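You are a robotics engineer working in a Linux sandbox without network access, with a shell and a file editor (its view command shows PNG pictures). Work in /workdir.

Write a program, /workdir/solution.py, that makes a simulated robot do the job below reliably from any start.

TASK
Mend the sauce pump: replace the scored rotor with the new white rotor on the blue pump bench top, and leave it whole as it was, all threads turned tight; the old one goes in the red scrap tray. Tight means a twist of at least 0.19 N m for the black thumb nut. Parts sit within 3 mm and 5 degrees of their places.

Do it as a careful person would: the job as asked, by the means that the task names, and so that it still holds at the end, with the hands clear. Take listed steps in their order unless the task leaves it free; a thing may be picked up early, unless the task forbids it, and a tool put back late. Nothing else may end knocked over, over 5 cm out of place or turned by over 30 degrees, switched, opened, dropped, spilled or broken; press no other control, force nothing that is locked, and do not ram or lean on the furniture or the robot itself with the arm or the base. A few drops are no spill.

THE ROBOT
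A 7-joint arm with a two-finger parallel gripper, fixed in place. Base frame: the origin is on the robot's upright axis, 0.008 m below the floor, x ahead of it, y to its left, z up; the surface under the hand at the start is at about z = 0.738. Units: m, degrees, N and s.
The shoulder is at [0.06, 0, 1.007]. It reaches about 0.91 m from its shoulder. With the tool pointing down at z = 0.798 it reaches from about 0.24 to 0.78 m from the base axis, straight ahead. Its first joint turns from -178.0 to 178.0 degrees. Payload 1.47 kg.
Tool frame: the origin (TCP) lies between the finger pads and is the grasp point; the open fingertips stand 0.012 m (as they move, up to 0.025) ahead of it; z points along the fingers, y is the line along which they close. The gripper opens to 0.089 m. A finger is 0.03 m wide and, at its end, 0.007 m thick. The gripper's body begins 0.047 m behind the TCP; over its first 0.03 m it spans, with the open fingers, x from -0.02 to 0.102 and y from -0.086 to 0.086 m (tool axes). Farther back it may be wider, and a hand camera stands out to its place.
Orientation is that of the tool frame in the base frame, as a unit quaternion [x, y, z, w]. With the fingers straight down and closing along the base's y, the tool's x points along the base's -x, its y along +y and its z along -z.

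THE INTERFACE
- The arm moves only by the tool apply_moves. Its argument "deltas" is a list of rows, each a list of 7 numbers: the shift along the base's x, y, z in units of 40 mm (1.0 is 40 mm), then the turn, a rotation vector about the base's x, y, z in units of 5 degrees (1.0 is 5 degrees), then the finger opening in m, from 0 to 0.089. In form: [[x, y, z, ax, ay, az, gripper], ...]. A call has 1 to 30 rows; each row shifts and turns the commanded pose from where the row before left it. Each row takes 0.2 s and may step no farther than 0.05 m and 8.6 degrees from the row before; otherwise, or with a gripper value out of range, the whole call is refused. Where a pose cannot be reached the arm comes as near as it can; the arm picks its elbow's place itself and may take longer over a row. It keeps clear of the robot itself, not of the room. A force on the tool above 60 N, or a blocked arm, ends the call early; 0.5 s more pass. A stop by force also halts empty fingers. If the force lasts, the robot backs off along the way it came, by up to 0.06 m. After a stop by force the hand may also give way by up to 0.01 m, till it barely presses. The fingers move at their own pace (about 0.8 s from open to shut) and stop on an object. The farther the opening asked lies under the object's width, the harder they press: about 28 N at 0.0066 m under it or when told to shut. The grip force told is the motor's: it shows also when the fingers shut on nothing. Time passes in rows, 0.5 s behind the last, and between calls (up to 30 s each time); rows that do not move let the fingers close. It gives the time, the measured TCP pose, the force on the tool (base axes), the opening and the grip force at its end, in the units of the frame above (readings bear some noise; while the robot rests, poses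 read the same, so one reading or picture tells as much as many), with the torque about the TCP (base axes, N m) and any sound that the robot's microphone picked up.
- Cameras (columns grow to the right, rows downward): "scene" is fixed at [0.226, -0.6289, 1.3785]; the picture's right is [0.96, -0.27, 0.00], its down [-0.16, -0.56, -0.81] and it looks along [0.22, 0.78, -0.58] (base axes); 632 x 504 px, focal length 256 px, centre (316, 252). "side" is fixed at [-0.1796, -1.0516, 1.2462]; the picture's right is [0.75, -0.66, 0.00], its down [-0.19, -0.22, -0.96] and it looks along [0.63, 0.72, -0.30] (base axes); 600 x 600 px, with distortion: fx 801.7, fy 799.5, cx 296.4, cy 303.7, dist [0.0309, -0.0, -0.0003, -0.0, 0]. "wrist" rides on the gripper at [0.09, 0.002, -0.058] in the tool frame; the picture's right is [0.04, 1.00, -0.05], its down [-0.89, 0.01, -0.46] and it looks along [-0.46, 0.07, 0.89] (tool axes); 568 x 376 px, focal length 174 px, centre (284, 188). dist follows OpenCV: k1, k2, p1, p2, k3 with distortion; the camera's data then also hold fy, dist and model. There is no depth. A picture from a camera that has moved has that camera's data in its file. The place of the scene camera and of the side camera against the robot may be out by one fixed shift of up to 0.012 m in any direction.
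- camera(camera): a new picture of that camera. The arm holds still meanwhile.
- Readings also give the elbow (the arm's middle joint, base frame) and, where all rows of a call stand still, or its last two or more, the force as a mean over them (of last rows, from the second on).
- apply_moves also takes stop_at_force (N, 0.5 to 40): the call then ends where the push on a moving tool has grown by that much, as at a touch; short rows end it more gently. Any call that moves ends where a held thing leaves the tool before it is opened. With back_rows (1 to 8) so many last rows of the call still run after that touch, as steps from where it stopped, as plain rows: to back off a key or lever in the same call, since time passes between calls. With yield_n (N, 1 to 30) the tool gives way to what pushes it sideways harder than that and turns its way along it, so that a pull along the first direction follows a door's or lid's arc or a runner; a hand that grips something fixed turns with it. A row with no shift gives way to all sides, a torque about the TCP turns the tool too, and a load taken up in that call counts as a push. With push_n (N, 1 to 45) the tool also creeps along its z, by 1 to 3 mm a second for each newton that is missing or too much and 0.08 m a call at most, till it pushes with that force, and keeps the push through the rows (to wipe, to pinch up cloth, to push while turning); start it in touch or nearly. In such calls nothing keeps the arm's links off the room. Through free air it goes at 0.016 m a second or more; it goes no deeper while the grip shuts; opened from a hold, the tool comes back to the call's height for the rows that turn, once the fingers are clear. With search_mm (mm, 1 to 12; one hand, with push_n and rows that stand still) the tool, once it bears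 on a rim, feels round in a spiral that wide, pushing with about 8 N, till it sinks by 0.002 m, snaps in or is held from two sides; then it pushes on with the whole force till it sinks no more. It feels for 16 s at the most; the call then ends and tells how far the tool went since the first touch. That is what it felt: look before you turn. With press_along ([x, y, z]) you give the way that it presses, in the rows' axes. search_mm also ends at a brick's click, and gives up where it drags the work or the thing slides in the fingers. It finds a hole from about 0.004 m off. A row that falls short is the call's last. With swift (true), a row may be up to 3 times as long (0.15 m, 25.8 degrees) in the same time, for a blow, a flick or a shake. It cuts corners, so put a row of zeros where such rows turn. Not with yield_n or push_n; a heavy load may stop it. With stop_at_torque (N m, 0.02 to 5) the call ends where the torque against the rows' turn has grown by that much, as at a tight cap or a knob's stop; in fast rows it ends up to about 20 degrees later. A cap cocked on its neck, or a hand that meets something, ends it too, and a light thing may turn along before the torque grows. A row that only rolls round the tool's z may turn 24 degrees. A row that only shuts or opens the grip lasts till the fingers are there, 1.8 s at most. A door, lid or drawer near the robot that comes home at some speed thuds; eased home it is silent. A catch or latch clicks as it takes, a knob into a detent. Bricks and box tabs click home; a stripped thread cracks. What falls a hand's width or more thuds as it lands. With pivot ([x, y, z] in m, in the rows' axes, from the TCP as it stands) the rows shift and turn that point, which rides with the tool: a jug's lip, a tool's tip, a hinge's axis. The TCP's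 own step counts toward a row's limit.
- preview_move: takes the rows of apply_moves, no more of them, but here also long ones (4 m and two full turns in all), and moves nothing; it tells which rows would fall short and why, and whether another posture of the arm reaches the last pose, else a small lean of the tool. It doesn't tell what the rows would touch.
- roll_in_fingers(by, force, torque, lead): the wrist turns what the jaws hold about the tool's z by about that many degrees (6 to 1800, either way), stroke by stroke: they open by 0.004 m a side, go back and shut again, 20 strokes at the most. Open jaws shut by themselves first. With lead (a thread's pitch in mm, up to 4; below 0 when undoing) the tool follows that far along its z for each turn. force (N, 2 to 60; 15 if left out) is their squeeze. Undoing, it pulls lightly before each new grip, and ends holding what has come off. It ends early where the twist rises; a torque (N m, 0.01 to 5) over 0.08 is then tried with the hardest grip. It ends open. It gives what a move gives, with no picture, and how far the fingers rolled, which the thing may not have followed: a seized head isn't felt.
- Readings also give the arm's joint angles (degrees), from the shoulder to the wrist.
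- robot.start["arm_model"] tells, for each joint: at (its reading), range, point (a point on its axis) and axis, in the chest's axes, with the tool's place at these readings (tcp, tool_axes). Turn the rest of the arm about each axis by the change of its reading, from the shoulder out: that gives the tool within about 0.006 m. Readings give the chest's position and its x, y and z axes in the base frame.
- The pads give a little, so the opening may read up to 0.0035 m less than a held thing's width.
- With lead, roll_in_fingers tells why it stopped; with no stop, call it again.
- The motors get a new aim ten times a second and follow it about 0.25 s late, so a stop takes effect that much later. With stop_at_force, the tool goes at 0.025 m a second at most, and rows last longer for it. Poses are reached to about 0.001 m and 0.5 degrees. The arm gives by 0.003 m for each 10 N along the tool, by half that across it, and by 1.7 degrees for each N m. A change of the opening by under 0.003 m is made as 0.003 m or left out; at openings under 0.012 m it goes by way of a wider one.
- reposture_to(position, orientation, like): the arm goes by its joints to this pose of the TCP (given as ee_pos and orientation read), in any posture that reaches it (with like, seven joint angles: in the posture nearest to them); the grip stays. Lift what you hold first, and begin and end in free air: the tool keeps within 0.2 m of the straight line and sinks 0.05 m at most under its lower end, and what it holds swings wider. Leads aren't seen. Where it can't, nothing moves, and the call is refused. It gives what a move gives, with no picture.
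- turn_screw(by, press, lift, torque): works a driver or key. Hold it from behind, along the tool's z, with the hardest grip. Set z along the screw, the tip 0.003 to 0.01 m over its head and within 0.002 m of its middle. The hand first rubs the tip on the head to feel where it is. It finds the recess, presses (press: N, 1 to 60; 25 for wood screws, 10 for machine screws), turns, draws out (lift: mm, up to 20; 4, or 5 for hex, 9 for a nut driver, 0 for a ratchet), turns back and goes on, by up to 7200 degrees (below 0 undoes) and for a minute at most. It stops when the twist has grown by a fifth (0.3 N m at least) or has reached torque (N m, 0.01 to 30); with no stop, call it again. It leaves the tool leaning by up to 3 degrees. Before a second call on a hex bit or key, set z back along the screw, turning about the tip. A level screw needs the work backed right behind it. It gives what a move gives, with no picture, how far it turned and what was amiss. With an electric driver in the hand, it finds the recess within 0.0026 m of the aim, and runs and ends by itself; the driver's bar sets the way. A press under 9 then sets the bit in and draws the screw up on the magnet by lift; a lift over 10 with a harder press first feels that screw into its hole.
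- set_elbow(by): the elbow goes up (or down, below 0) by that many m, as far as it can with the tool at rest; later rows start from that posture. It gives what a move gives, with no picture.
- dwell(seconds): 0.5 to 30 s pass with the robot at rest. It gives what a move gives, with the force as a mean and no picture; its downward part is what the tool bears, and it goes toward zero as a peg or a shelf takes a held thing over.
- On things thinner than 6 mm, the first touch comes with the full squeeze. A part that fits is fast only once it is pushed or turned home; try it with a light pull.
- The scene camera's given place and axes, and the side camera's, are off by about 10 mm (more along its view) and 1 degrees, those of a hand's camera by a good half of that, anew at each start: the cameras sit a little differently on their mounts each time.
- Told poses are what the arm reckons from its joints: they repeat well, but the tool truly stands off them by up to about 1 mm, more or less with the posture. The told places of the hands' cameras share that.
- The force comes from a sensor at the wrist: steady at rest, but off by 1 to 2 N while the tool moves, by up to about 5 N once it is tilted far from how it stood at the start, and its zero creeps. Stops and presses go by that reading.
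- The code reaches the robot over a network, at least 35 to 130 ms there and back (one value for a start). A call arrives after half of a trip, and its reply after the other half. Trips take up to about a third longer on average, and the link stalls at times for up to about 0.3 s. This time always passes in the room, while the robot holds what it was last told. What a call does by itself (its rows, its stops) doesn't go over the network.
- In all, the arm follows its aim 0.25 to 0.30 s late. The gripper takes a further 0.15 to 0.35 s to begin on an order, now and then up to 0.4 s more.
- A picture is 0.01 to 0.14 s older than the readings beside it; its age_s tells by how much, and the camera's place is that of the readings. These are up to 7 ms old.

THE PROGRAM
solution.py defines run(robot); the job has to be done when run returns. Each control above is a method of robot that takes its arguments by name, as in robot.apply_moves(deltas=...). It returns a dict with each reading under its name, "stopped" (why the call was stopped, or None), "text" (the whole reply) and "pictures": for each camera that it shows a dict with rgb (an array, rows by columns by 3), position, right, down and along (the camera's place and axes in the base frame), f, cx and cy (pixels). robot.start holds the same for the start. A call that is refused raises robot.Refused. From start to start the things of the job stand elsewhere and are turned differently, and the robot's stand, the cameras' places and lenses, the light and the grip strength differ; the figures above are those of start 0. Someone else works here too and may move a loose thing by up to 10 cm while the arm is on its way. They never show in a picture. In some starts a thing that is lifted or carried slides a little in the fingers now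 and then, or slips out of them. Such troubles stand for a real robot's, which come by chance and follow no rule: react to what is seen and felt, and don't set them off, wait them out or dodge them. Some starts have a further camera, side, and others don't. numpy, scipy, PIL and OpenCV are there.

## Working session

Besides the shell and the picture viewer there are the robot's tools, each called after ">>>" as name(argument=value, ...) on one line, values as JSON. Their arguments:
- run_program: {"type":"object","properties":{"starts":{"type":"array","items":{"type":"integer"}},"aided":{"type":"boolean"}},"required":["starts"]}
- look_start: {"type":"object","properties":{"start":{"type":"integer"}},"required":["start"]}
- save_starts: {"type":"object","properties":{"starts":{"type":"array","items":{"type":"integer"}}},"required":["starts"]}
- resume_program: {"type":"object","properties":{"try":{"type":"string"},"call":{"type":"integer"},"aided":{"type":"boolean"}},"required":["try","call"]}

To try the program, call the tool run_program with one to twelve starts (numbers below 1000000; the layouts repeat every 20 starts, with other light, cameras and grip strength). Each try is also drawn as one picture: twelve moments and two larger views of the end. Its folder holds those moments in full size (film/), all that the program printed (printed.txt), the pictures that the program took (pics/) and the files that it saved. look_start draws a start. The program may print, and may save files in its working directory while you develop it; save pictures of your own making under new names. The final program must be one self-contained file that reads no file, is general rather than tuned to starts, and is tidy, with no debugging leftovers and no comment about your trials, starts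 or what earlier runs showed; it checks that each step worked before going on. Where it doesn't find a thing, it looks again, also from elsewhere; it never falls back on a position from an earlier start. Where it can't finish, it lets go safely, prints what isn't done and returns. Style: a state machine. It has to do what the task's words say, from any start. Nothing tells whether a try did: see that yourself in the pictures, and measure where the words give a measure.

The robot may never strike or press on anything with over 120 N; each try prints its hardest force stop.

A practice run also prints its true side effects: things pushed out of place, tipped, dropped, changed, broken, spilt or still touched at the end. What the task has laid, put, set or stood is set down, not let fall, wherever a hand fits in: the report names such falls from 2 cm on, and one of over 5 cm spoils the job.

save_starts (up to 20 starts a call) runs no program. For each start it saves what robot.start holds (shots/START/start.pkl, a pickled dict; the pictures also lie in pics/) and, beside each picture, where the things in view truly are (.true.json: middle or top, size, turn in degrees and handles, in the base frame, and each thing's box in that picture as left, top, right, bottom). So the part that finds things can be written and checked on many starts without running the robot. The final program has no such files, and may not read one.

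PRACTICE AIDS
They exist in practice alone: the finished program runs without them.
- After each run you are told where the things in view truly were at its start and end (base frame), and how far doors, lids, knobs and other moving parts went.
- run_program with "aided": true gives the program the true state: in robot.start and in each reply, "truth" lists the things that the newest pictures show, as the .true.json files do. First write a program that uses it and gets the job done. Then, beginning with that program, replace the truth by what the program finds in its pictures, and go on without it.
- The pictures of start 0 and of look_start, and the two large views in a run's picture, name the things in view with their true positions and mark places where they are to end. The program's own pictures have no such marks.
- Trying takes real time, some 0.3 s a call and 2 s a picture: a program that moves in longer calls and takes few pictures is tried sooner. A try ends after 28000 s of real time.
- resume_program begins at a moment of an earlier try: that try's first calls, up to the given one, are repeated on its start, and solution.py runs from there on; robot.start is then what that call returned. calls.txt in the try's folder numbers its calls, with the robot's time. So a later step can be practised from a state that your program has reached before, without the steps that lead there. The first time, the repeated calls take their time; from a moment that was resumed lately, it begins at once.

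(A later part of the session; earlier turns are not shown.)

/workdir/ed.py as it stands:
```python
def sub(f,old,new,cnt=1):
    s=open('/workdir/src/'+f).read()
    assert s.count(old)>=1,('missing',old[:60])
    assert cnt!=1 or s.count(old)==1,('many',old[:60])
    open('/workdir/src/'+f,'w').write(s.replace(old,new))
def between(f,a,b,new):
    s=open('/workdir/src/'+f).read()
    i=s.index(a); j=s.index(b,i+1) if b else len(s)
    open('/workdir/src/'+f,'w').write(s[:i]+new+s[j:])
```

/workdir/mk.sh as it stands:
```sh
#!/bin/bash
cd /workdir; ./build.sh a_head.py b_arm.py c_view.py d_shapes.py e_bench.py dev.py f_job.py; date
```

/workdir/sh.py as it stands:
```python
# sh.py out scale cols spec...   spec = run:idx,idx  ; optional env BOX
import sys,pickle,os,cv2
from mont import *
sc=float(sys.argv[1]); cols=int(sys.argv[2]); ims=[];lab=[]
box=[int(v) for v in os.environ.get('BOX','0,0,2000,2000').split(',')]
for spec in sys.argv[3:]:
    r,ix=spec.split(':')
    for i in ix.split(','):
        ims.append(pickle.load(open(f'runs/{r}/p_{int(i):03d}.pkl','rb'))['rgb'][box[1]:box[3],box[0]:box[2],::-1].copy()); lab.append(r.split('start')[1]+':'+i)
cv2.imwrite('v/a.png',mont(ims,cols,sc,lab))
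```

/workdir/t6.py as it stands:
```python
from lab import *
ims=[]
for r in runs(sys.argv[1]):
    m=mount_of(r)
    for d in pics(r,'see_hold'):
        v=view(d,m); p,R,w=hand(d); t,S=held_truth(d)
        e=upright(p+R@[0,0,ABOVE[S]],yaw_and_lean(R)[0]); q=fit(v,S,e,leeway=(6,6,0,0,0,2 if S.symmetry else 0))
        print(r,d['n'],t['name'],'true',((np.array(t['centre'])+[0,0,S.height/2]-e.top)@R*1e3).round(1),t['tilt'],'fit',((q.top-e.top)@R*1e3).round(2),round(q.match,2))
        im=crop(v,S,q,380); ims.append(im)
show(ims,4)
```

```bash
cd /workdir/src; cat f_job.py
```

```text
# ---------------------------------------------------------------- the job

BENCH_GUESS = 0.735
SHAFT = 0.023  # from the middle of the pump to each shaft
ROTOR_TOP, CAP_TOP, COVER_TOP, NUT_TOP, STUD_TOP = 0.096, 0.111, 0.1165, 0.1195, 0.111  # over the bench
CARRY = 0.185  # height of the TCP over the bench at which a held part clears the pump
PITCH = 0.00125
STROKE = 120  # the wrist rolls between plus and minus this


class Trouble(Exception):
    """A step did not work; it may be tried again."""


class State(Enum):
    FIND_PUMP = "find the pump"
    MEASURE = "measure the pump and the bench"
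    UNSCREW = "take the thumb nuts off"
    LIFT_COVER = "take the cover off"
    INSPECT = "tell which rotor is scored"
    PULL_CAPS = "pull the red caps off"
    LIFT_MATE = "lift the sound rotor out of the way"
    SCRAP_OLD = "put the scored rotor in the scrap tray"
    FIT_NEW = "fit the new rotor"
    FIT_MATE = "put the sound rotor back"
    FIT_CAPS = "press the red caps on"
    FIT_COVER = "put the cover back"
    SCREW_ON = "screw the thumb nuts tight"
    CHECK = "check the finished job"
    DONE = "done"


class Hand:
    """Looking, picking up and setting down."""

    def __init__(self, robot):
        self.robot, self.arm = robot, Arm(robot)
        self.mount = np.zeros(6)
        self.bench, self.map, self.tray = BENCH_GUESS, None, None
        self.parts = []
        self.held, self.hold = None, None  # the part in the fingers, and its pose in the tool frame

    def look(self):
        picture = self.robot.camera(camera="wrist")["pictures"]["wrist"]
        return View(picture, self.mount, (self.arm.position, self.arm.axes, self.arm.opening))

    def level(self, point, height):
        return at_height(point, self.bench + height)

    def others(self, part):
        things = [(other.shape, other.pose) for other in self.parts
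                  if other is not part and not other.seated and other.pose is not None]
        return things + ([(TRAY, self.tray)] if self.tray else [])

    def rise(self, height=CARRY):
        if self.arm.aim[2] < self.bench + height - 0.002:
            self.arm.go(self.level(self.arm.aim, height))
            self.check_hold()

    def travel(self, point, yaw, height=CARRY, **options):
        """Goes over everything to a place above a point."""
        self.rise(min(height, CARRY))
        self.arm.go(self.level(point, height), yaw, **options)
        self.check_hold()

    def easier(self, point, yaw):
        """Of a yaw and its opposite, the one that winds the wrist less."""
        return min((yaw, yaw + 180), key=lambda option: abs(self.arm.wrist_for(point, option)))

    def look_down(self, point, height, wrist=0):
        """Looks at a point from above, with the camera at a height over the bench."""
        yaw = self.arm.yaw_for(point, wrist)
        place = self.level(point, height - 0.06) + 0.04 * heading(yaw)
        excess = self.arm.radius(place) - 0.66
        if excess > 0:
            place -= excess * heading(self.arm.azimuth(place))
        self.rise()
        self.arm.go(place, yaw, grip=self.arm.WIDE, rest=2)
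        return self.look()

    # -- holding

    def check_hold(self):
        """Raises if the part that should be in the fingers is not."""
        part = self.held
        if part and ("left the tool" in str(self.arm.reading["stopped"]) or self.arm.opening < part.width - 0.012):
            part.pose = upright(self.level(self.held_pose().top, part.shape.height), self.held_pose().yaw)
            self.held = None
            raise Trouble(f"the {part.shape.name} slipped out of the fingers")

    def held_pose(self):
        return Pose(self.arm.position + self.arm.axes @ self.hold.top, self.arm.axes @ self.hold.axes)

    def take_hold(self, part, pose):
        self.held = part
        self.hold = Pose(self.arm.axes.T @ (pose.top - self.arm.position), self.arm.axes.T @ pose.axes)

    def close_on(self, part, pose):
        self.arm.jaws(0.0)
        if abs(self.arm.opening - part.width) > 0.003:
            width = self.arm.opening
            self.arm.jaws(part.room)
            raise Trouble(f"the fingers closed on {width * 1000:.0f} mm instead of the {part.shape.name}")
        self.take_hold(part, pose)
        self.hold.top[1] = 0.0
        if part.shape.symmetry:
            self.hold.axes = tool_axes(0).T @ turn_matrix(UP * 180 * round((pose.yaw - self.arm.yaw) / 180))

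    def release(self, opening):
        self.held = None
        self.arm.jaws(opening)

    def see_hold(self):
        """Measures how far the part has slid down in the fingers."""
        view, expected = self.look(), self.held_pose()
        leeway = (0, 0, 4, 0, 0, 0)
        seen = max((fit(view, self.held.shape, replace(expected, top=expected.top - slide * UP), leeway=leeway)
                    for slide in (0, 0.004, 0.008, 0.012)), key=lambda pose: pose.match)
        log("HOLD", self.held.shape.name, (self.arm.axes.T @ (seen.top - expected.top) * 1000).round(2), round(seen.match, 2))
        if seen.match > 0.4:
            self.take_hold(self.held, seen)

    def tool_for(self, pose):
        """Position and yaw of the upright tool at which the held part is in a pose."""
        yaw = yaw_and_lean(pose.axes @ self.hold.axes.T)[0]
        return pose.top - tool_axes(yaw) @ self.hold.top, yaw

    def lower(self, z, force=3.0, step=0.002):
        """Goes straight down to a height, or until it touches; tells whether it touched."""
        touched = self.arm.shift((z - self.arm.aim[2]) * UP, step=step, stop_at_force=force)
        self.check_hold()
        return touched

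    def set_down(self, pose, opening):
        """Stands the held part on a level surface, in a pose."""
        part = self.held
        position, yaw = self.tool_for(pose)
        self.travel(position, yaw)
        self.arm.go(position + 0.022 * UP, step=0.02, rest=2)
        self.check_hold()
        self.see_hold()
        if not self.lower(position[2] - 0.008):
            raise Trouble(f"the {part.shape.name} found nothing to stand on")
        part.pose = upright(at_height(self.held_pose().top, pose.top[2]), self.held_pose().yaw)
        self.release(opening)
        self.rise()

    def park(self, near):
        """Stands the held part on a free piece of the bench."""
        part = self.held
        turned = self.held_pose().yaw - self.arm.yaw
        crowding = self.map.crowding(self.others(part))
        options = []
        for yaw in self.map.pump.yaw + np.arange(0, 360, 90):
            spots = [spot for spot in self.map.free_spots(part.shape, yaw + turned, self.others(part), near)
                     if 0.33 < self.arm.radius(spot) < 0.66][:12]
            for spot in spots:
                cost = (crowding(spot + (part.shape.height + part.above) * UP, tool_axes(yaw), part.room + 0.012) / 200
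                        + span(spot - near) + abs(wrap(yaw - self.arm.yaw)) / 3000
                        + max(abs(self.arm.wrist_for(spot, yaw)) - 125, 0) / 100)
                options.append((cost, len(options), spot, yaw))
        if not options:
            raise Trouble(f"there is no room on the bench for the {part.shape.name}")
        _, _, spot, yaw = min(options)
        self.set_down(upright(spot + part.shape.height * UP, yaw + turned), part.room)

    # -- picking up from the bench

    def spot(self, view, part, centre, reach):
        """Looks for a part on the bench in a view, leaving aside its twins; updates its pose."""
        twins = [other.pose.top for other in self.parts
                 if other is not part and other.shape is part.shape and not other.seated and other.pose]
        poses = [pose for pose in find(view, part.shape, self.level(centre, part.shape.height), reach)
                 if all(span(pose.top - twin) > 0.015 for twin in twins)
                 and self.map.fixed[self.map.cells(pose.top)] < 0.05]
        if not poses:
            return False
        pose = poses[0]
        if part.pose is not None:
            pose = upright(pose.top, part.pose.yaw + (wrap(pose.yaw - part.pose.yaw, 180) if part.shape.symmetry else 0))
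        part.pose = pose
        return True

    def locate(self, part):
        """Finds a part on the bench: where it was last, else from higher up and from other places."""
        if part.pose is not None:
            for height, reach, wrist in ((0.25, 0.13, 0), (0.34, 0.25, 70), (0.34, 0.25, -70)):
                if self.spot(self.look_down(part.pose.top, height, wrist), part, part.pose.top, reach):
                    return
        for along in (0.2, 0.4, -0.2, -0.4, 0.0):
            centre = self.map.pump.carry(np.array([along, -0.08, 0]))
            if self.spot(self.look_down(centre, 0.38), part, centre, 0.3):
                return
        raise Trouble(f"the {part.shape.name} is nowhere to be seen")

    def best_yaw(self, part, position, opening):
        crowding = self.map.crowding(self.others(part))
        yaws = part.pose.yaw + np.arange(0, 360, part.shape.symmetry or 15)
        return min(yaws, key=lambda yaw: crowding(position, tool_axes(yaw), opening)
                   + abs(wrap(yaw - part.pose.yaw, 180)) / 10 + (abs(self.arm.wrist_for(position, yaw)) / 100) ** 4)

    def pick_up(self, part):
        """Takes a part from the bench, making sure at each stage that it still is where it was seen."""
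        opening = part.room + 0.012
        self.locate(part)
        for _ in range(6):
            position = part.pose.top + part.above * UP
            angle = self.arm.lean_to_reach(position + 0.01 * UP)
            if angle is None:
                raise Trouble(f"the {part.shape.name} is out of reach")
            yaw, lean = self.best_yaw(part, position, opening), self.arm.outward(position, angle)
            self.travel(position, yaw, grip=opening)
            self.arm.go(position + 0.055 * UP, yaw, rest=2)
            if self.spot(self.look(), part, position, 0.02):
                position = part.pose.top + part.above * UP + 0.0005 * angle * UP
                yaw = part.pose.yaw + 180 * round(wrap(yaw - part.pose.yaw) / 180) if part.shape.symmetry else yaw
                self.arm.go(position + 0.03 * UP, yaw, lean)
                touched = self.arm.shift(position - self.arm.aim, step=0.005, rest=2, stop_at_force=5)
                seen = fit(self.look(), part.shape, part.pose)
                log("PICK", part.shape.name, ((seen.top - part.pose.top) * 1000).round(2), round(seen.match, 2), touched, angle)
                if not touched and seen.match > 0.5 and span(seen.top - part.pose.top) < 0.002:
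                    self.close_on(part, seen)
                    if not angle:
                        self.look()
                        self.rise()
                        return
                    self.draw_near(part)
            self.rise()
            self.locate(part)
        raise Trouble(f"the {part.shape.name} could not be picked up")

    def draw_near(self, part):
        """Brings a part that is held with a leaning hand to where the upright hand can take it."""
        spots = [spot for spot in self.map.free_spots(part.shape, part.pose.yaw, self.others(part), part.pose.top)
                 if 0.33 < self.arm.radius(spot) < 0.68]
        if not spots:
            raise Trouble(f"there is no room on the bench for the {part.shape.name}")
        by = at_height(spots[0] - part.pose.top, 0)
        for shift in (0.05 * UP, by, -0.035 * UP):
            self.arm.shift(shift, step=0.02)
            self.check_hold()
        self.lower(self.arm.aim[2] - 0.025)
        part.pose = upright(part.pose.top + by, part.pose.yaw)
        self.release(part.room + 0.012)


class Job(Hand):
    """The state machine: each state does its step, checks it and names the next state."""

    def __init__(self, robot):
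        super().__init__(robot)
        self.pump, self.views = None, []
        self.nuts, self.caps = [], []
        self.cover = self.old = self.mate = self.new = None

    def on_pump(self, along, height, turned=0.0):
        return upright(self.pump.carry(np.array([along, 0, height])), self.pump.yaw + turned)

    # -- finding and measuring

    def find_pump(self):
        arm = self.arm
        scene = View(self.robot.camera(camera="scene")["pictures"]["scene"])
        grid = level_grid(at_height(arm.shoulder, self.bench), 0.75, 0.01)
        colours, shown = scene.colours(grid)
        blue = is_blue(colours) & shown & (np.linalg.norm((grid - arm.shoulder)[..., :2], axis=-1) < 0.75)
        middle = arm.azimuth(grid[blue].mean(0)) if blue.sum() > 50 else arm.azimuth(arm.position)
        arm.go(at_height(arm.aim, self.bench + 0.36), grip=arm.WIDE)
        for turned in (0, -25, 25, -55, 55):
            place = self.level(arm.shoulder + 0.5 * heading(np.clip(middle + turned, -130, 130)), 0.36)
            arm.go(place, arm.yaw_for(place, 0), arm.outward(place, 25), step=0.04, rest=1)
            view = self.look()
            self.views = [view]
            pump = find_pump(view, self.level(view.place, NUT_TOP), 0.5)
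            if pump and arm.radius(pump.top) < 0.75:
                self.bench = np.clip(pump.top[2] - NUT_TOP, BENCH_GUESS - 0.015, BENCH_GUESS + 0.015)
                view = self.look_down(pump.top, 0.33)
                self.views.append(view)
                self.pump = find_pump(view, pump.top, 0.14)
                if self.pump:
                    return State.MEASURE
        raise Trouble("the pump is nowhere to be seen")

    def measure(self):
        arm, pump = self.arm, self.pump
        if wrap(pump.yaw - arm.azimuth(pump.top)) > 0:
            pump = upright(pump.top, pump.yaw + 180)
        views = self.views[1:]
        for turned, along, height in ((0, STUD, 0.19), (0, 0, 0.20), (0, -STUD, 0.19), (-90, 0, 0.20),
                                      (180, -STUD, 0.19), (180, 0, 0.20), (180, STUD, 0.19)):
            self.travel(pump.carry(np.array([along, 0, 0])), pump.yaw + turned, height, rest=2)
            views.append(self.look())
        found = calibrate(views, pump)
        if not found:
            raise Trouble("the thumb nuts could not be measured")
        mount, middle, nuts = found
        self.travel(middle.top, self.easier(middle.top, middle.yaw), 0.19, grip=0.0)
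        expected = middle.top[2] - NUT_TOP + COVER_TOP + fingertip(0)
        arm.go(at_height(middle.top, expected + 0.025), rest=2)
        if not self.lower(expected - 0.025, force=2.5):
            raise Trouble("the fingers did not find the cover")
        arm.shift(0.003 * UP, rest=2)
        self.lower(arm.aim[2] - 0.006, force=2.0, step=0.0006)
        self.bench = arm.position[2] - fingertip(0) - COVER_TOP
        self.rise()
        error = self.bench + NUT_TOP - min(nut.top[2] for nut in nuts)
        log("MEASURE", self.bench, error, [nut.top for nut in nuts], middle.yaw)
        self.nut_tops = [nut.top[2] + error for nut in nuts]
        self.mount = mount + np.pad(error * UP @ views[0].told_axes, (0, 3))
        self.pump = upright(self.level(middle.top, 0), middle.yaw)
        self.nuts = [part_of(NUT, self.on_pump(side * STUD, NUT_TOP)) for side in (-1, 1)]
        self.caps = [part_of(CAP, self.on_pump(side * SHAFT, CAP_TOP)) for side in (-1, 1)]
        self.cover = part_of(COVER, self.on_pump(0, COVER_TOP))
        self.new = part_of(ROTOR, seated=False)
        self.parts = self.nuts + self.caps + [self.cover, self.new]
        views += self.views[:1] + [self.look_down(self.pump.carry(np.array([along, -0.06, 0])), 0.38) for along in (-0.2, 0.2)]
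        for view in views:
            view.remount(self.mount)
        self.map = BenchMap(self.pump, views)
        log("MOUNT", self.mount.tolist()); _pickle.dump(self.map, open("map.pkl", "wb")) if 0 else np.savez("map.npz", bare=self.map.bare, fixed=self.map.fixed)
        for view in views[:-4:-1]:
            self.tray = self.tray or next(iter(find(view, TRAY, self.level(self.pump.top, TRAY.height), 0.5)), None)
            if self.new.pose is None:
                self.spot(view, self.new, self.pump.top, 0.55)
        log("SEEN", self.tray, self.new.pose)
        return State.UNSCREW

    # -- taking apart

    def grip_in_pump(self, part, yaw=None):
        position = part.pose.top + part.above * UP
        self.travel(position, self.easier(position, part.pose.yaw) if yaw is None else yaw, grip=part.room)
        self.arm.go(position + 0.022 * UP, rest=1)
        if self.arm.shift(position - self.arm.aim, step=0.005, stop_at_force=6):
            raise Trouble(f"the fingers met something on the way to the {part.shape.name}")
        self.close_on(part, part.pose)

    def draw_out(self, part, height, force):
        """Lifts the held part off its seat, with no more than some force."""
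        if self.arm.shift(height * UP, step=0.004, stop_at_force=force):
            self.check_hold()
            self.release(part.room)
            raise Trouble(f"the {part.shape.name} does not come off")
        self.check_hold()
        part.seated = False
        self.rise()

    def unscrew(self):
        arm = self.arm
        nut = next((nut for nut in self.nuts if nut.seated), None)
        if nut is None:
            return State.LIFT_COVER
        position = nut.seat.top + (nut.above + 0.001) * UP
        self.travel(position, arm.yaw_for(position, STROKE), grip=nut.room)
        arm.go(position + 0.035 * UP, rest=2)
        seen = fit(self.look(), NUT, upright(nut.seat.top + 0.001 * UP), leeway=(0, 0, 4, 0, 0, 0))
        log("NUT", (seen.top - nut.seat.top) * 1000, seen.match, self.nut_tops)
        nut.pose = seen
        self.grip_in_pump(nut, arm.yaw)
        for _ in range(16):
            turn = arm.wrist + STROKE
            rest = arm.force[2]
            arm.send(arm.rolling(turn, PITCH * turn / 360) + arm.rolling(0, 0.002) + arm.still(3))
            self.check_hold()
            position = at_height(nut.seat.top, arm.aim[2] - 0.002)
            if arm.force[2] > rest - 2.5 and not arm.shift(0.008 * UP, step=0.002, stop_at_force=4):
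                nut.seated = False
                self.rise()
                self.park(self.pump.top)
                return State.UNSCREW
            arm.go(position)
            self.held = None
            arm.grip = nut.room - 0.004
            arm.send(arm.still(1) + arm.rolling(arm.wrist - STROKE))
            arm.go(position)
            self.close_on(nut, upright(position - nut.above * UP))
        raise Trouble("a thumb nut does not come off its stud")

    def lift_cover(self):
        self.grip_in_pump(self.cover)
        self.draw_out(self.cover, 0.022, 14)
        self.park(self.pump.top)
        return State.INSPECT

    def inspect(self):
        """The scored rotor is the brown one; its lobes show beside its cap."""
        lobes = np.array([(x, y, 0) for x in (-0.029, -0.022, 0.022, 0.029) for y in (-0.006, 0, 0.006)])
        shares = {}
        for turned in (0, 180):
            self.travel(self.pump.top - 0.06 * heading(self.pump.yaw + turned + 180), self.pump.yaw + turned, 0.19,
                        grip=self.arm.WIDE, rest=2)
            view = self.look()
            for side in (-1, 1):
                seen = fit(view, CAP, self.on_pump(side * SHAFT, CAP_TOP))
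                log("CAP", side, ((seen.top - self.on_pump(side * SHAFT, CAP_TOP).top) @ self.pump.axes * 1000).round(2), seen.match)
                for angle in range(0, 180, 15):
                    colours, shown = view.colours(self.on_pump(side * SHAFT, ROTOR_TOP, angle).carry(lobes)[None])
                    shares[side, angle] = shares.get((side, angle), 0) + (is_brown(colours) & shown).mean() / 2
        (side, angle), share = max(shares.items(), key=lambda item: item[1])
        log("INSPECT", side, angle, share, {k: round(v, 2) for k, v in shares.items() if v > 0.3})
        if share < 0.4:
            raise Trouble("neither rotor looks scored")
        angle = 90 * round(angle / 90)
        self.old = part_of(SCORED, self.on_pump(side * SHAFT, ROTOR_TOP, angle))
        self.mate = part_of(ROTOR, self.on_pump(-side * SHAFT, ROTOR_TOP, angle + 90))
        self.new.seat = self.old.seat
        self.parts += [self.old, self.mate]
        self.across = angle == 90
        return State.PULL_CAPS

    def pull_caps(self):
        cap = next((cap for cap in self.caps if cap.seated), None)
        if cap is None:
            return State.LIFT_MATE if self.across else State.SCRAP_OLD
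        self.grip_in_pump(cap)
        self.draw_out(cap, 0.025, 40)
        self.park(self.pump.top)
        return State.PULL_CAPS

    def lift_mate(self):
        self.grip_in_pump(self.mate)
        self.draw_out(self.mate, 0.04, 12)
        self.park(self.pump.top)
        return State.SCRAP_OLD

    def find_tray(self):
        centres = ([self.tray.top] * 2 if self.tray else []) + [self.pump.carry(np.array([x, -0.06, 0])) for x in (0.2, -0.2)]
        for centre, wrist in zip(centres, (0, 70, 0, 0)):
            trays = find(self.look_down(centre, 0.32, wrist), TRAY, self.level(centre, TRAY.height), 0.3)
            if trays:
                self.tray = trays[0]
                return
        raise Trouble("the scrap tray is nowhere to be seen")

    def scrap_old(self):
        old = self.old
        self.find_tray()
        if old.seated:
            self.grip_in_pump(old)
            self.draw_out(old, 0.04, 12)
        else:
            self.pick_up(old)
        crowding = self.map.crowding([thing for thing in self.others(old) if thing[0] is not TRAY])
        options = []
        for turned in range(0, 360, 90):
            for x, y in ((0, 0), (0.02, 0), (-0.02, 0), (0.02, 0.01), (0.02, -0.01), (-0.02, 0.01), (-0.02, -0.01)):
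                pose = upright(self.tray.carry(np.array([x, y * (turned % 180 == 0), 0.004])), self.tray.yaw + turned)
                position, yaw = self.tool_for(pose)
                options.append((crowding(position, tool_axes(yaw), old.room) + 100 * np.hypot(x, y) + turned % 180 / 30
                                + 2000 * max(self.arm.radius(position) - 0.70, 0)
                                + (abs(self.arm.wrist_for(position, yaw)) / 100) ** 4, len(options), pose))
        self.set_down(min(options)[2], old.room)
        return State.FIT_NEW

    # -- putting together

    def bring(self, part, height, turned=None):
        """Holds a part at a height straight over its seat; gives the TCP's place once it is seated."""
        if self.held is not part:
            self.pick_up(part)
        pose = part.seat
        if turned is not None:
            pose = upright(pose.top, turned + self.held_pose().yaw - self.arm.yaw)
        position, yaw = self.tool_for(pose)
        self.travel(position, yaw)
        self.arm.go(position + (height + 0.012) * UP, rest=2)
        self.check_hold()
        self.see_hold()
        position, yaw = self.tool_for(pose)
        self.arm.go(position + height * UP, yaw, rest=2)
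        self.arm.go(position + height * UP, yaw, rest=1)
        self.check_hold()
        return position

    def insert(self, part, position, short):
        """Lowers the held part onto its seat, feeling for the way in if it stops too high."""
        self.lower(position[2] - 0.004, force=4.0, step=0.003)
        for _ in range(2):
            log("INSERT", part.shape.name, ((self.arm.position - position) * 1000).round(2))
            if self.arm.position[2] < position[2] + short:
                return
            self.arm.send(self.arm.still(3), push_n=8, search_mm=3)
            self.check_hold()
        log("INSERT", part.shape.name, ((self.arm.position - position) * 1000).round(2))
        if self.arm.position[2] > position[2] + short:
            raise Trouble(f"the {part.shape.name} does not go onto its seat")

    def leave_seated(self, part):
        self.release(part.room)
        part.seated, part.pose = True, part.seat
        self.rise()

    def fit_rotor(self, rotor):
        self.pick_up(rotor)
        position = self.bring(rotor, 0.048, self.easier(rotor.seat.top, rotor.seat.yaw))
        self.insert(rotor, position, 0.003)
        self.leave_seated(rotor)

    def fit_new(self):
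        self.fit_rotor(self.new)
        return State.FIT_CAPS if self.mate.seated else State.FIT_MATE

    def fit_mate(self):
        self.fit_rotor(self.mate)
        return State.FIT_CAPS

    def fit_caps(self):
        arm = self.arm
        cap = next((cap for cap in self.caps if not cap.seated), None)
        if cap is None:
            return State.FIT_COVER
        yaw = self.easier(cap.seat.top, cap.seat.yaw)
        position = self.bring(cap, 0.018, yaw)
        arm.heard = ""
        self.insert(cap, position, 0.004)
        self.release(cap.room)
        home = cap.seat.top + fingertip(0) * UP
        arm.go(home + 0.012 * UP)
        arm.jaws(0.0)
        self.lower(home[2] - 0.002)
        for push in (14, 24, 34, 45):
            if "snap" in arm.heard:
                break
            arm.send(arm.still(5), push_n=push)
        arm.go(home + 0.005 * UP, rest=2)
        self.lower(home[2] - 0.002, force=2.0, step=0.0006)
        log("CAPHOME", ((arm.position - home) * 1000).round(2), arm.heard)
        if "snap" not in arm.heard:
            raise Trouble("a red cap did not click home")
        cap.seated, cap.pose = True, cap.seat
        self.rise()
        return State.FIT_CAPS

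    def fit_cover(self):
        position = self.bring(self.cover, 0.022)
        self.insert(self.cover, position, 0.002)
        self.leave_seated(self.cover)
        return State.SCREW_ON

    def screw_on(self):
        arm = self.arm
        nut = next((nut for nut in self.nuts if not nut.seated), None)
        if nut is None:
            return State.CHECK
        position = self.bring(nut, 0.016, arm.yaw_for(nut.seat.top, -STROKE))
        self.lower(position[2] + 0.003)
        log("NUTON", ((arm.position - position) * 1000).round(2))
        for stroke in range(16):
            turn = arm.wrist - STROKE
            if stroke < 2:
                arm.send(arm.rolling(turn, step=12), push_n=4)
                self.check_hold()
                z = arm.position[2]
                if not arm.shift(0.004 * UP, step=0.001, stop_at_force=3):
                    self.lower(z - 0.002)
                    self.release(nut.room - 0.004)
                else:
                    arm.go(at_height(arm.aim, z))
                self.held = None
            elif arm.send(arm.rolling(turn, PITCH * turn / 360, step=15), stop_at_torque=0.15) \
                    and arm.position[2] < position[2] + 0.002:
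                break
            z = arm.position[2]
            self.held = None
            arm.grip = nut.room - 0.004
            arm.send(arm.still(1) + arm.rolling(arm.wrist + STROKE))
            arm.go(at_height(nut.seat.top, z))
            self.close_on(nut, upright(arm.position - nut.above * UP))
        else:
            raise Trouble("a thumb nut does not seat")
        log("SEAT", ((arm.position - position) * 1000).round(2))
        if arm.wrist > 50:
            self.held = None
            arm.grip = nut.room - 0.004
            arm.send(arm.still(1) + arm.rolling(arm.wrist))
            arm.go(position)
            self.close_on(nut, nut.seat)
        twists = []
        for _ in range(10):
            arm.send(arm.rolling(-6, step=3))
            twists.append(arm.reading["torque"][2])
        log("TWIST", twists)
        self.leave_seated(nut)
        return State.SCREW_ON

    def check(self):
        self.look_down(self.pump.top, 0.33)
        self.find_tray()
        return State.DONE

    def recover(self):
        """Gets the hand empty and clear after a step that failed."""
        self.arm.shift(0.02 * UP, step=0.004, stop_at_force=12)
        if self.held is not None and not self.held.seated:
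            self.park(self.pump.top)
        self.held = None
        self.arm.jaws(max(self.arm.opening + 0.01, 0.04) if self.arm.opening < 0.07 else self.arm.WIDE)
        self.rise()

    def work(self):
        state, failures = State.FIND_PUMP, Counter()
        while state is not State.DONE:
            try:
                log("STATE", state.name)
                self.arm.lift_elbow()
                state = getattr(self, state.name.lower())()
            except Trouble as trouble:
                print(f"Could not {state.value}: {trouble}.")
                self.look()
                failures[state] += 1
                self.recover()
                if failures[state] > 2:
                    self.robot.camera(camera="scene")
                    return
        print("The pump is mended.")


def run(robot):
    Job(Spy(robot)).work()
```

```bash
cd /workdir/src; cat dev.py lab.py ed.py sh.py t6.py mk.sh; ls /workdir /workdir/runs | head -120
```

```text
# ---------------------------------------------------------------- DEV ONLY
import pickle as _pickle, builtins as _b, sys as _sys, time as _time
np.set_printoptions(suppress=True, linewidth=200)
_log = open('log.txt', 'w')
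def log(*a):
    _log.write(' '.join(str(x) for x in a) + '\n'); _log.flush()
def print(*a):
    _b.print(*a); log('PRINT', *a)
def _where():
    f = _sys._getframe(2); names = []
    while f and len(names) < 5:
        if f.f_code.co_name not in ('send', 'run', '<module>', '_run', '<listcomp>'): names.append(f.f_code.co_name)
        if f.f_code.co_name == 'run': break
        f = f.f_back
    return '<'.join(names[:4])
class Spy:
    def __init__(s, robot):
        s.r = robot; s.start = robot.start; s.Refused = robot.Refused; s.n = 0; s.calls = 0; s.last = robot.start; s.truth = robot.start.get('truth') or []
        s.all = {}
    def __getattr__(s, name):
        fn = getattr(s.r, name)
        def call(**k):
            rep = fn(**k); s.calls += 1
            w = _where()
            if name == 'camera':
                s.n += 1
                d = dict(rep['pictures'][k['camera']]); d['truth'] = rep.get('truth'); d['where'] = w; d['camera'] = k['camera']; d['call'] = s.calls
                for key in ('ee_pos', 'orientation', 'opening', 'clock'): d[key] = s.last.get(key)
                _pickle.dump(d, open(f'p_{s.n:03d}.pkl', 'wb'))
                s.truth = rep.get('truth') or []
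                log(f'#{s.calls} PIC {s.n}', w)
            elif 'ee_pos' in rep:
                s.last = rep
                R = Rotation.from_quat(rep['orientation']).as_matrix(); y, l = yaw_and_lean(R)
                t = [x for x in rep['text'].split('\n') if not x.startswith(('chest', 'elbow', 'joints allow', 'orientation', 'joint angles', 'clock', 'ee_pos', 'force', 'torque', 'opening', 'gripper_f', 'mean force'))]
                opt = {a: b for a, b in k.items() if a != 'deltas'}
                log(f'#{s.calls} t{rep["clock"]:.0f}', w, (np.array(rep['ee_pos']) * 1e3).round(1), 'F', np.round(rep.get('mean force', rep['force']), 1), 'Tz', rep['torque'][2],
                    'op %.1f/%.0f' % (rep['opening'] * 1e3, rep['gripper_force']), 'yaw %.1f lean %.1f J3 %.0f J7 %.0f' % (y, np.linalg.norm(l), rep['joint angles'][2], rep['joint angles'][6]), opt or '', ' | '.join(t)[:160])
            return rep
        return call
/workdir:
M.pkl
__pycache__
build.sh
dev
ed.py
lab.py
mk.sh
mont.py
pics
pk.py
runs
sh.py
shots
solution.py
src
start0
t0.py
t1.py
t2.py
t3.py
t4.py
t5.py
t6.py
v

/workdir/runs:
002_start0
003_start0
005_start0
006_start0
007_start0
008_start0
009_start0
010_start0
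011_start0
012_start0
013_start0
014_start6
014_start8
015_start41
015_start42
015_start43
015_start44
015_start45
015_start46
016_start40
016_start42
016_start43
016_start44
016_start45
016_start47
016_start48
016_start49
016_start50
016_start51
016_start52
016_start53
017_start54
018_start55
018_start56
018_start57
018_start58
018_start59
018_start60
018_start61
018_start62cat: lab.py: No such file or directory
cat: ed.py: No such file or directory
cat: sh.py: No such file or directory
cat: t6.py: No such file or directory
cat: mk.sh: No such file or directory
```

```bash
cd /workdir; cat lab.py ed.py sh.py t6.py mk.sh; ls runs/018_start55 | head -30; ls runs/018_start55 | wc -l; nproc; df -h . | tail -1
```

```text
import pickle,glob,json,sys,cv2,numpy as np,os
from mont import mont
_src=''.join(open(f'/workdir/src/{n}').read() for n in ['a_head.py','b_arm.py','c_view.py','d_shapes.py'] if os.path.exists(f'/workdir/src/{n}'))
exec(_src)
np.set_printoptions(suppress=True,linewidth=200,precision=4)
def load(run,i): return pickle.load(open(f'runs/{run}/p_{i:03d}.pkl' if isinstance(i,int) else f'runs/{run}/p_{i}.pkl','rb'))
def hand(d): return (np.array(d['ee_pos']),Rotation.from_quat(d['orientation']).as_matrix(),d['opening'])
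def view(d,mount=np.zeros(6)): return View(d,mount,hand(d) if d.get('camera','wrist')=='wrist' else None)
def tr(d,name): return [t for t in d['truth'] if t['name']==name]
def bgr(v): return np.ascontiguousarray(np.clip(v,0,255).astype(np.uint8)[:,:,::-1])
def show(ims,cols,sc=1,labels=None): cv2.imwrite('v/a.png',mont(ims,cols,sc,labels))
def draw(v,shape,pose,im=None,sc=1,col=(0,255,0)):
    px=v.project(pose.carry(shape.outline((v.place-pose.top)@pose.axes)))
    for p in px: cv2.circle(im,tuple(int(round(q)) for q in (p+.5)*sc-.5),1,col,-1)
    return im
def crop(v,shape,pose,size=200,r=None):
    px=v.project(pose.carry(shape.outline((v.place-pose.top)@pose.axes))); c=(px.min(0)+px.max(0))/2; r=r or np.abs(px-c).max()*1.35
    s=size/2/r; M=np.array([[s,0,size/2-s*c[0]],[0,s,size/2-s*c[1]]])
    im=cv2.warpAffine(bgr(255*(v.rgb/255)**.75),M,(size,size),flags=cv2.INTER_CUBIC)
    for p in px: cv2.circle(im,tuple(int(round(q)) for q in M@[*p,1]),1,(0,255,0),-1)
    return im
def runs(pre): return sorted(os.path.basename(r) for p in pre.split(',') for r in glob.glob(f'runs/{p}_start*'))
import re
def mount_of(r):
    t=open(f'runs/{r}/log.txt').read(); return np.array(eval(re.search(r'MOUNT (.*)',t).group(1)))
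def bench_of(r):
    t=open(f'runs/{r}/log.txt').read(); return float(re.search(r'MEASURE (\S+) -?0',t).group(1))
def pics(r,where):
    out=[]
    for f in sorted(glob.glob(f'runs/{r}/p_*.pkl')):
        d=pickle.load(open(f,'rb'))
        if re.search(where,d['where']): d['n']=int(f[-7:-4]); out.append(d)
    return out
NAMES={'black thumb nut':NUT,'red rotor cap':CAP,'pump cover':COVER,'white rotor':ROTOR,'scored rotor':SCORED}
ABOVE={NUT:.0095,CAP:.013,COVER:.0125,ROTOR:.01,SCORED:.01}
def held_truth(d):
    p,R,_=hand(d); t=min([t for t in d['truth'] if t['name'] in NAMES],key=lambda t:np.linalg.norm(np.array(t['centre'])-p)); return t,NAMES[t['name']]
def sub(f,old,new,cnt=1):
    s=open('/workdir/src/'+f).read()
    assert s.count(old)>=1,('missing',old[:60])
    assert cnt!=1 or s.count(old)==1,('many',old[:60])
    open('/workdir/src/'+f,'w').write(s.replace(old,new))
def between(f,a,b,new):
    s=open('/workdir/src/'+f).read()
    i=s.index(a); j=s.index(b,i+1) if b else len(s)
    open('/workdir/src/'+f,'w').write(s[:i]+new+s[j:])
# sh.py out scale cols spec...   spec = run:idx,idx  ; optional env BOX
import sys,pickle,os,cv2
from mont import *
sc=float(sys.argv[1]); cols=int(sys.argv[2]); ims=[];lab=[]
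box=[int(v) for v in os.environ.get('BOX','0,0,2000,2000').split(',')]
for spec in sys.argv[3:]:
    r,ix=spec.split(':')
    for i in ix.split(','):
        ims.append(pickle.load(open(f'runs/{r}/p_{int(i):03d}.pkl','rb'))['rgb'][box[1]:box[3],box[0]:box[2],::-1].copy()); lab.append(r.split('start')[1]+':'+i)
cv2.imwrite('v/a.png',mont(ims,cols,sc,lab))
from lab import *
ims=[]
for r in runs(sys.argv[1]):
    m=mount_of(r)
    for d in pics(r,'see_hold'):
        v=view(d,m); p,R,w=hand(d); t,S=held_truth(d)
        e=upright(p+R@[0,0,ABOVE[S]],yaw_and_lean(R)[0]); q=fit(v,S,e,leeway=(6,6,0,0,0,2 if S.symmetry else 0))
        print(r,d['n'],t['name'],'true',((np.array(t['centre'])+[0,0,S.height/2]-e.top)@R*1e3).round(1),t['tilt'],'fit',((q.top-e.top)@R*1e3).round(2),round(q.match,2))
        im=crop(v,S,q,380); ims.append(im)
show(ims,4)
#!/bin/bash
cd /workdir; ./build.sh a_head.py b_arm.py c_view.py d_shapes.py e_bench.py dev.py f_job.py; date
calls.txt
film
film.png
log.txt
map.npz
p_001.pkl
p_002.pkl
p_003.pkl
p_004.pkl
p_005.pkl
p_006.pkl
p_007.pkl
p_008.pkl
p_009.pkl
p_010.pkl
p_011.pkl
p_012.pkl
p_013.pkl
p_014.pkl
p_015.pkl
p_016.pkl
p_017.pkl
p_018.pkl
p_019.pkl
p_020.pkl
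p_021.pkl
p_022.pkl
p_023.pkl
p_024.pkl
p_025.pkl
82
2
/dev/vda        252G  2.5G   79G   3% /
```

```bash
cd /workdir; grep -n "STATE\|PRINT" runs/018_start58/log.txt | head -40; echo; awk '/STATE SCREW_ON/{c++} c==1' runs/018_start58/log.txt | cut -c1-230 | head -90
```

```text
2:STATE FIND_PUMP
10:STATE MEASURE
43:STATE UNSCREW
103:STATE UNSCREW
160:STATE UNSCREW
162:STATE LIFT_COVER
177:STATE INSPECT
188:STATE PULL_CAPS
202:STATE PULL_CAPS
217:STATE PULL_CAPS
218:STATE SCRAP_OLD
234:STATE FIT_NEW
257:STATE FIT_CAPS
289:STATE FIT_CAPS
321:STATE FIT_CAPS
322:STATE FIT_COVER
345:STATE SCREW_ON
420:STATE SCREW_ON
495:STATE SCREW_ON
496:STATE CHECK
501:PRINT The pump is mended.

STATE SCREW_ON
#295 t531 go<look_down<locate<pick_up [343.8 356.3 918.3] F [-0.1 -0.2 -0.2] Tz -0.01 op 88.9/0 yaw -128.7 lean 0.3 J3 7 J7 0  
#296 PIC 44 look<look_down<locate<pick_up
#297 t534 go<travel<pick_up<bring [368.4 387.9 913. ] F [ 0.  -0.3 -0.1] Tz 0.0 op 55.4/0 yaw 157.9 lean 0.2 J3 5 J7 74  
#298 t536 go<pick_up<bring<screw_on [368.3 386.6 809.4] F [ 0.2 -0.1 -0.4] Tz 0.0 op 55.4/0 yaw 157.9 lean 0.3 J3 5 J7 75  
#299 PIC 45 look<pick_up<bring<screw_on
#300 t537 go<pick_up<bring<screw_on [368.1 386.8 784.8] F [-0.3 -0.4 -0.1] Tz -0.01 op 55.4/0 yaw 157.9 lean 0.2 J3 2 J7 75  
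#301 t539 shift<pick_up<bring<screw_on [368.4 387.  755.3] F [ 0.3 -0.2 -0.2] Tz 0.0 op 55.4/0 yaw 157.9 lean 0.0 J3 2 J7 75 {'stop_at_force': 5} 
#302 PIC 46 look<pick_up<bring<screw_on
PICK thumb nut [-0.09  0.18  0.  ] 0.87 False 0
#303 t541 jaws<close_on<pick_up<bring [368.4 387.1 755.5] F [ 0.2 -0.3 -0.2] Tz 0.01 op 29.5/28 yaw 157.9 lean 0.0 J3 2 J7 75  
#304 PIC 47 look<pick_up<bring<screw_on
#305 t543 go<rise<pick_up<bring [368.3 386.7 911.9] F [-0.2 -0.4 -0.9] Tz 0.01 op 29.5/28 yaw 157.9 lean 0.2 J3 4 J7 74  
#306 t549 go<travel<bring<screw_on [446.6 525.8 912.5] F [-0.1 -0.1 -0.4] Tz 0.01 op 29.5/28 yaw -6.7 lean 0.0 J3 30 J7 -109  
#307 t550 go<bring<screw_on<work [446.2 524.7 885.2] F [-0.  -0.1 -0.7] Tz 0.0 op 29.5/28 yaw -6.3 lean 0.1 J3 29 J7 -109  
#308 PIC 48 look<see_hold<bring<screw_on
HOLD thumb nut [ 0.01 -0.   -0.05] 0.87
#309 t551 go<bring<screw_on<work [446.4 525.3 873.5] F [ 0.2 -0.1 -0.5] Tz -0.01 op 29.5/28 yaw -6.3 lean 0.1 J3 29 J7 -109  
#310 t552 go<bring<screw_on<work [446.4 525.3 873.5] F [-0.1  0.  -0.5] Tz -0.01 op 29.5/28 yaw -6.3 lean 0.1 J3 29 J7 -109  
#311 t554 shift<lower<screw_on<work [446.6 525.  863.3] F [ 0.9 -0.2  0. ] Tz -0.02 op 29.5/28 yaw -6.3 lean 0.1 J3 29 J7 -109 {'stop_at_force': 3.0} stopped in row 6: the force on the tool changed by as much as was asked; the com
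NUTON [ 0.54 -0.1   6.35]
#312 t559 screw_on<work [447.  524.8 862.2] F [1.7 0.1 2.9] Tz 0.01 op 29.5/29 yaw 113.5 lean 0.2 J3 -13 J7 115 {'push_n': 4} 
#313 t560 shift<screw_on<work [447.  524.8 862.2] F [1.  0.4 0.4] Tz -0.01 op 29.5/28 yaw 113.5 lean 0.2 J3 -13 J7 115 {'stop_at_force': 3} stopped in row 3: the force on the tool changed by as much as was asked; the commanded pos
#314 t561 go<screw_on<work [447.  524.8 862.2] F [ 2.8  1.9 -0.3] Tz 0.0 op 29.5/28 yaw 113.5 lean 0.2 J3 -13 J7 115  
#315 t565 screw_on<work [445.7 524.8 862.5] F [ 0.  -0.2  0. ] Tz 0.0 op 39.6/0 yaw -6.3 lean 0.3 J3 31 J7 -108  
#316 t566 go<screw_on<work [445.6 524.8 862.4] F [-0.1 -0.2 -0.3] Tz 0.0 op 39.6/0 yaw -6.4 lean 0.3 J3 31 J7 -108  
#317 t567 jaws<close_on<screw_on<work [445.6 525.1 862.6] F [ 0.3  0.4 -0.1] Tz -0.01 op 29.5/29 yaw -6.4 lean 0.3 J3 31 J7 -108  
#318 t572 screw_on<work [447.3 524.3 861.2] F [ 1.2 -1.2  2.7] Tz 0.01 op 29.5/28 yaw 113.8 lean 0.3 J3 -11 J7 115 {'push_n': 4} 
#319 t573 shift<screw_on<work [447.3 524.3 861.2] F [ 0.9 -2.3  1.2] Tz -0.02 op 29.5/28 yaw 113.6 lean 0.3 J3 -11 J7 116 {'stop_at_force': 3} stopped in row 2: the force on the tool changed by as much as was asked; the commanded 
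#320 t574 go<screw_on<work [447.3 524.3 861.2] F [ 2.6 -1.1 -0.1] Tz -0.01 op 29.5/28 yaw 113.6 lean 0.3 J3 -11 J7 116  
#321 t577 screw_on<work [446.1 525.4 861. ] F [ 0.2 -0.3 -0.3] Tz -0.01 op 39.6/0 yaw -5.8 lean 0.3 J3 33 J7 -107  
#322 t578 go<screw_on<work [445.7 525.5 860.8] F [ 0.2 -0.3  0.1] Tz 0.0 op 39.6/0 yaw -6.2 lean 0.3 J3 33 J7 -107  
#323 t580 jaws<close_on<screw_on<work [445.6 525.4 860.6] F [-0.5 -1.2  0. ] Tz 0.0 op 29.5/28 yaw -6.1 lean 0.5 J3 32 J7 -107  
#324 t584 screw_on<work [447.4 524.1 859.9] F [ 1.6 -2.7 -0.4] Tz -0.01 op 29.5/28 yaw 113.7 lean 0.5 J3 -10 J7 116 {'stop_at_torque': 0.15} 
#325 t587 screw_on<work [446.9 524.9 861.7] F [-0.1 -0.3  0.1] Tz -0.01 op 39.6/0 yaw -6.2 lean 0.2 J3 34 J7 -107  
#326 t588 go<screw_on<work [446.  525.4 860.6] F [ 0.2 -0.1 -0.1] Tz 0.0 op 39.6/0 yaw -6.5 lean 0.2 J3 34 J7 -106  
#327 t590 jaws<close_on<screw_on<work [445.5 525.3 860.8] F [-0.3 -0.2  0.1] Tz -0.02 op 29.5/28 yaw -6.5 lean 0.2 J3 34 J7 -107  
#328 t594 screw_on<work [447.3 524.2 859.7] F [ 1.4 -3.9  2.1] Tz 0.0 op 29.5/28 yaw 113.4 lean 0.4 J3 -12 J7 116 {'stop_at_torque': 0.15} 
#329 t598 screw_on<work [446.2 525.6 858.5] F [ 0.3 -0.4 -0.4] Tz -0.02 op 39.6/0 yaw -5.8 lean 0.2 J3 33 J7 -108  
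#330 t598 go<screw_on<work [446.5 525.1 858.9] F [ 0.4 -0.3 -0.9] Tz 0.0 op 39.6/0 yaw -5.8 lean 0.1 J3 32 J7 -107  
#331 t600 jaws<close_on<screw_on<work [447.  525.  859.4] F [ 0.2  0.  -0.1] Tz -0.02 op 29.5/28 yaw -6.0 lean 0.1 J3 32 J7 -107  
#332 t605 screw_on<work [447.1 525.2 858.6] F [ 0.3  0.6 -1.8] Tz -0.02 op 29.5/28 yaw 113.6 lean 0.4 J3 -10 J7 116 {'stop_at_torque': 0.15} 
#333 t608 screw_on<work [446.9 525.2 860.5] F [ 0.2 -0.2 -0.4] Tz -0.01 op 39.6/0 yaw -6.3 lean 0.1 J3 34 J7 -107  
#334 t610 go<screw_on<work [447.  525.2 858.4] F [ 0.1 -0.3  0. ] Tz 0.0 op 39.6/0 yaw -6.5 lean 0.1 J3 33 J7 -107  
#335 t611 jaws<close_on<screw_on<work [447.  525.  858.3] F [-0.  -0.5  0.1] Tz 0.0 op 29.5/28 yaw -6.5 lean 0.2 J3 33 J7 -107  
#336 t615 screw_on<work [447.  525.1 857.5] F [1.5 1.3 0. ] Tz -0.02 op 29.5/28 yaw 113.6 lean 0.1 J3 -11 J7 116 {'stop_at_torque': 0.15} 
#337 t619 screw_on<work [446.6 525.2 857.3] F [ 0.2 -0.4  0. ] Tz -0.01 op 39.6/0 yaw -6.0 lean 0.1 J3 33 J7 -107  
#338 t620 go<screw_on<work [446.5 525.2 857.3] F [-0.1 -0.1 -0.1] Tz -0.01 op 39.6/0 yaw -6.0 lean 0.1 J3 33 J7 -107  
#339 t621 jaws<close_on<screw_on<work [446.4 525.  857.3] F [-0.2 -0.5  0. ] Tz -0.01 op 29.5/28 yaw -6.0 lean 0.0 J3 33 J7 -107  
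#340 t625 screw_on<work [447.3 524.6 856.5] F [ 0.  -2.1 -0.2] Tz -0.01 op 29.5/29 yaw 113.3 lean 0.1 J3 -10 J7 116 {'stop_at_torque': 0.15} 
#341 t629 screw_on<work [446.7 525.3 857.8] F [ 0.1 -0.3 -0.2] Tz -0.02 op 39.2/0 yaw -6.2 lean 0.2 J3 32 J7 -107  
#342 t630 go<screw_on<work [446.5 525.3 856.4] F [ 0.3  0.  -0.1] Tz -0.01 op 39.2/0 yaw -6.4 lean 0.2 J3 31 J7 -107  
#343 t631 jaws<close_on<screw_on<work [446.5 525.2 856.5] F [-0.  -0.4  0.1] Tz -0.01 op 29.5/28 yaw -6.4 lean 0.2 J3 31 J7 -107  
#344 t635 screw_on<work [447.  525.  855.5] F [ 0.7 -0.1  0. ] Tz -0.02 op 29.5/28 yaw 114.0 lean 0.4 J3 -11 J7 116 {'stop_at_torque': 0.15} 
#345 t638 screw_on<work [447.1 525.1 854.7] F [ 0.2 -0.4  0.1] Tz -0.02 op 40.3/0 yaw -6.0 lean 0.3 J3 33 J7 -107  
#346 t639 go<screw_on<work [446.  524.7 854.8] F [-0.4 -0.3 -0.4] Tz -0.02 op 40.3/0 yaw -6.3 lean 0.3 J3 33 J7 -107  
#347 t641 jaws<close_on<screw_on<work [446.3 525.  855.1] F [ 0.1 -0.1 -0.1] Tz -0.01 op 29.5/28 yaw -6.3 lean 0.2 J3 33 J7 -107  
#348 t646 screw_on<work [447.4 524.7 854.5] F [ 0.3 -1.4  0.4] Tz 0.01 op 29.5/28 yaw 113.9 lean 0.2 J3 -10 J7 116 {'stop_at_torque': 0.15} stopped in row 17: the torque grew by the amount asked; the commanded pose is now the meas
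SEAT [ 1.34 -0.4  -2.45]
#349 t648 screw_on<work [447.  524.6 854.8] F [0.6 0.1 0. ] Tz -0.01 op 40.3/0 yaw -125.7 lean 0.1 J3 13 J7 4  
#350 t649 go<screw_on<work [445.8 525.1 856.7] F [ 0.1 -0.5  0. ] Tz -0.01 op 40.3/0 yaw -126.0 lean 0.1 J3 13 J7 5  
#351 t650 jaws<close_on<screw_on<work [446.5 524.5 856.7] F [ 0.9 -1.   0. ] Tz 0.17 op 29.5/28 yaw -126.0 lean 0.1 J3 12 J7 5  
#352 t652 screw_on<work [446.5 524.6 856.7] F [ 1.  -2.6  0.3] Tz 0.38 op 29.5/28 yaw -131.3 lean 0.1 J3 12 J7 10  
#353 t652 screw_on<work [446.9 525.  856.7] F [ 2.8 -0.8 -0.3] Tz 0.29 op 29.9/28 yaw -137.4 lean 0.4 J3 10 J7 15  
#354 t654 screw_on<work [446.2 524.5 856.7] F [ 2.2 -0.9 -0.1] Tz 0.19 op 29.9/28 yaw -143.4 lean 0.3 J3 9 J7 21  
#355 t655 screw_on<work [446.2 524.6 856.6] F [ 0.7 -0.7 -0.3] Tz 0.19 op 29.5/28 yaw -149.7 lean 0.3 J3 8 J7 27  
#356 t656 screw_on<work [446.  524.6 856.6] F [ 0.5 -0.6  0.1] Tz 0.42 op 29.2/28 yaw -154.9 lean 0.3 J3 7 J7 32  
#357 t657 screw_on<work [445.8 524.8 856.5] F [ 0.5 -0.6 -0.1] Tz 0.53 op 29.2/28 yaw -161.4 lean 0.1 J3 6 J7 38  
#358 t658 screw_on<work [445.7 524.9 856.5] F [0.8 0.5 0. ] Tz 0.63 op 29.2/28 yaw -166.8 lean 0.1 J3 5 J7 43  
#359 t659 screw_on<work [445.5 525.  856.5] F [-0.7 -1.   0.1] Tz 0.33 op 29.5/28 yaw -173.3 lean 0.2 J3 4 J7 49  
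#360 t660 screw_on<work [445.5 525.2 856.4] F [-2.4 -1.8  0.6] Tz 0.25 op 29.9/28 yaw -179.3 lean 0.3 J3 3 J7 54  
#361 t661 screw_on<work [446.2 525.2 856.4] F [0.4 0.  0. ] Tz 0.22 op 29.5/28 yaw 174.2 lean 0.3 J3 2 J7 60  
TWIST [0.38, 0.29, 0.19, 0.19, 0.42, 0.53, 0.63, 0.33, 0.25, 0.22]
#362 t662 jaws<release<leave_seated<screw_on [446.  525.4 856.7] F [ 0.1 -0.2 -0.2] Tz -0.02 op 43.6/0 yaw 173.9 lean 0.3 J3 2 J7 60  
#363 t663 go<rise<leave_seated<screw_on [445.5 525.  912.9] F [ 0.4 -0.3  0. ] Tz 0.0 op 43.6/0 yaw 173.9 lean 0.1 J3 2 J7 60  
```

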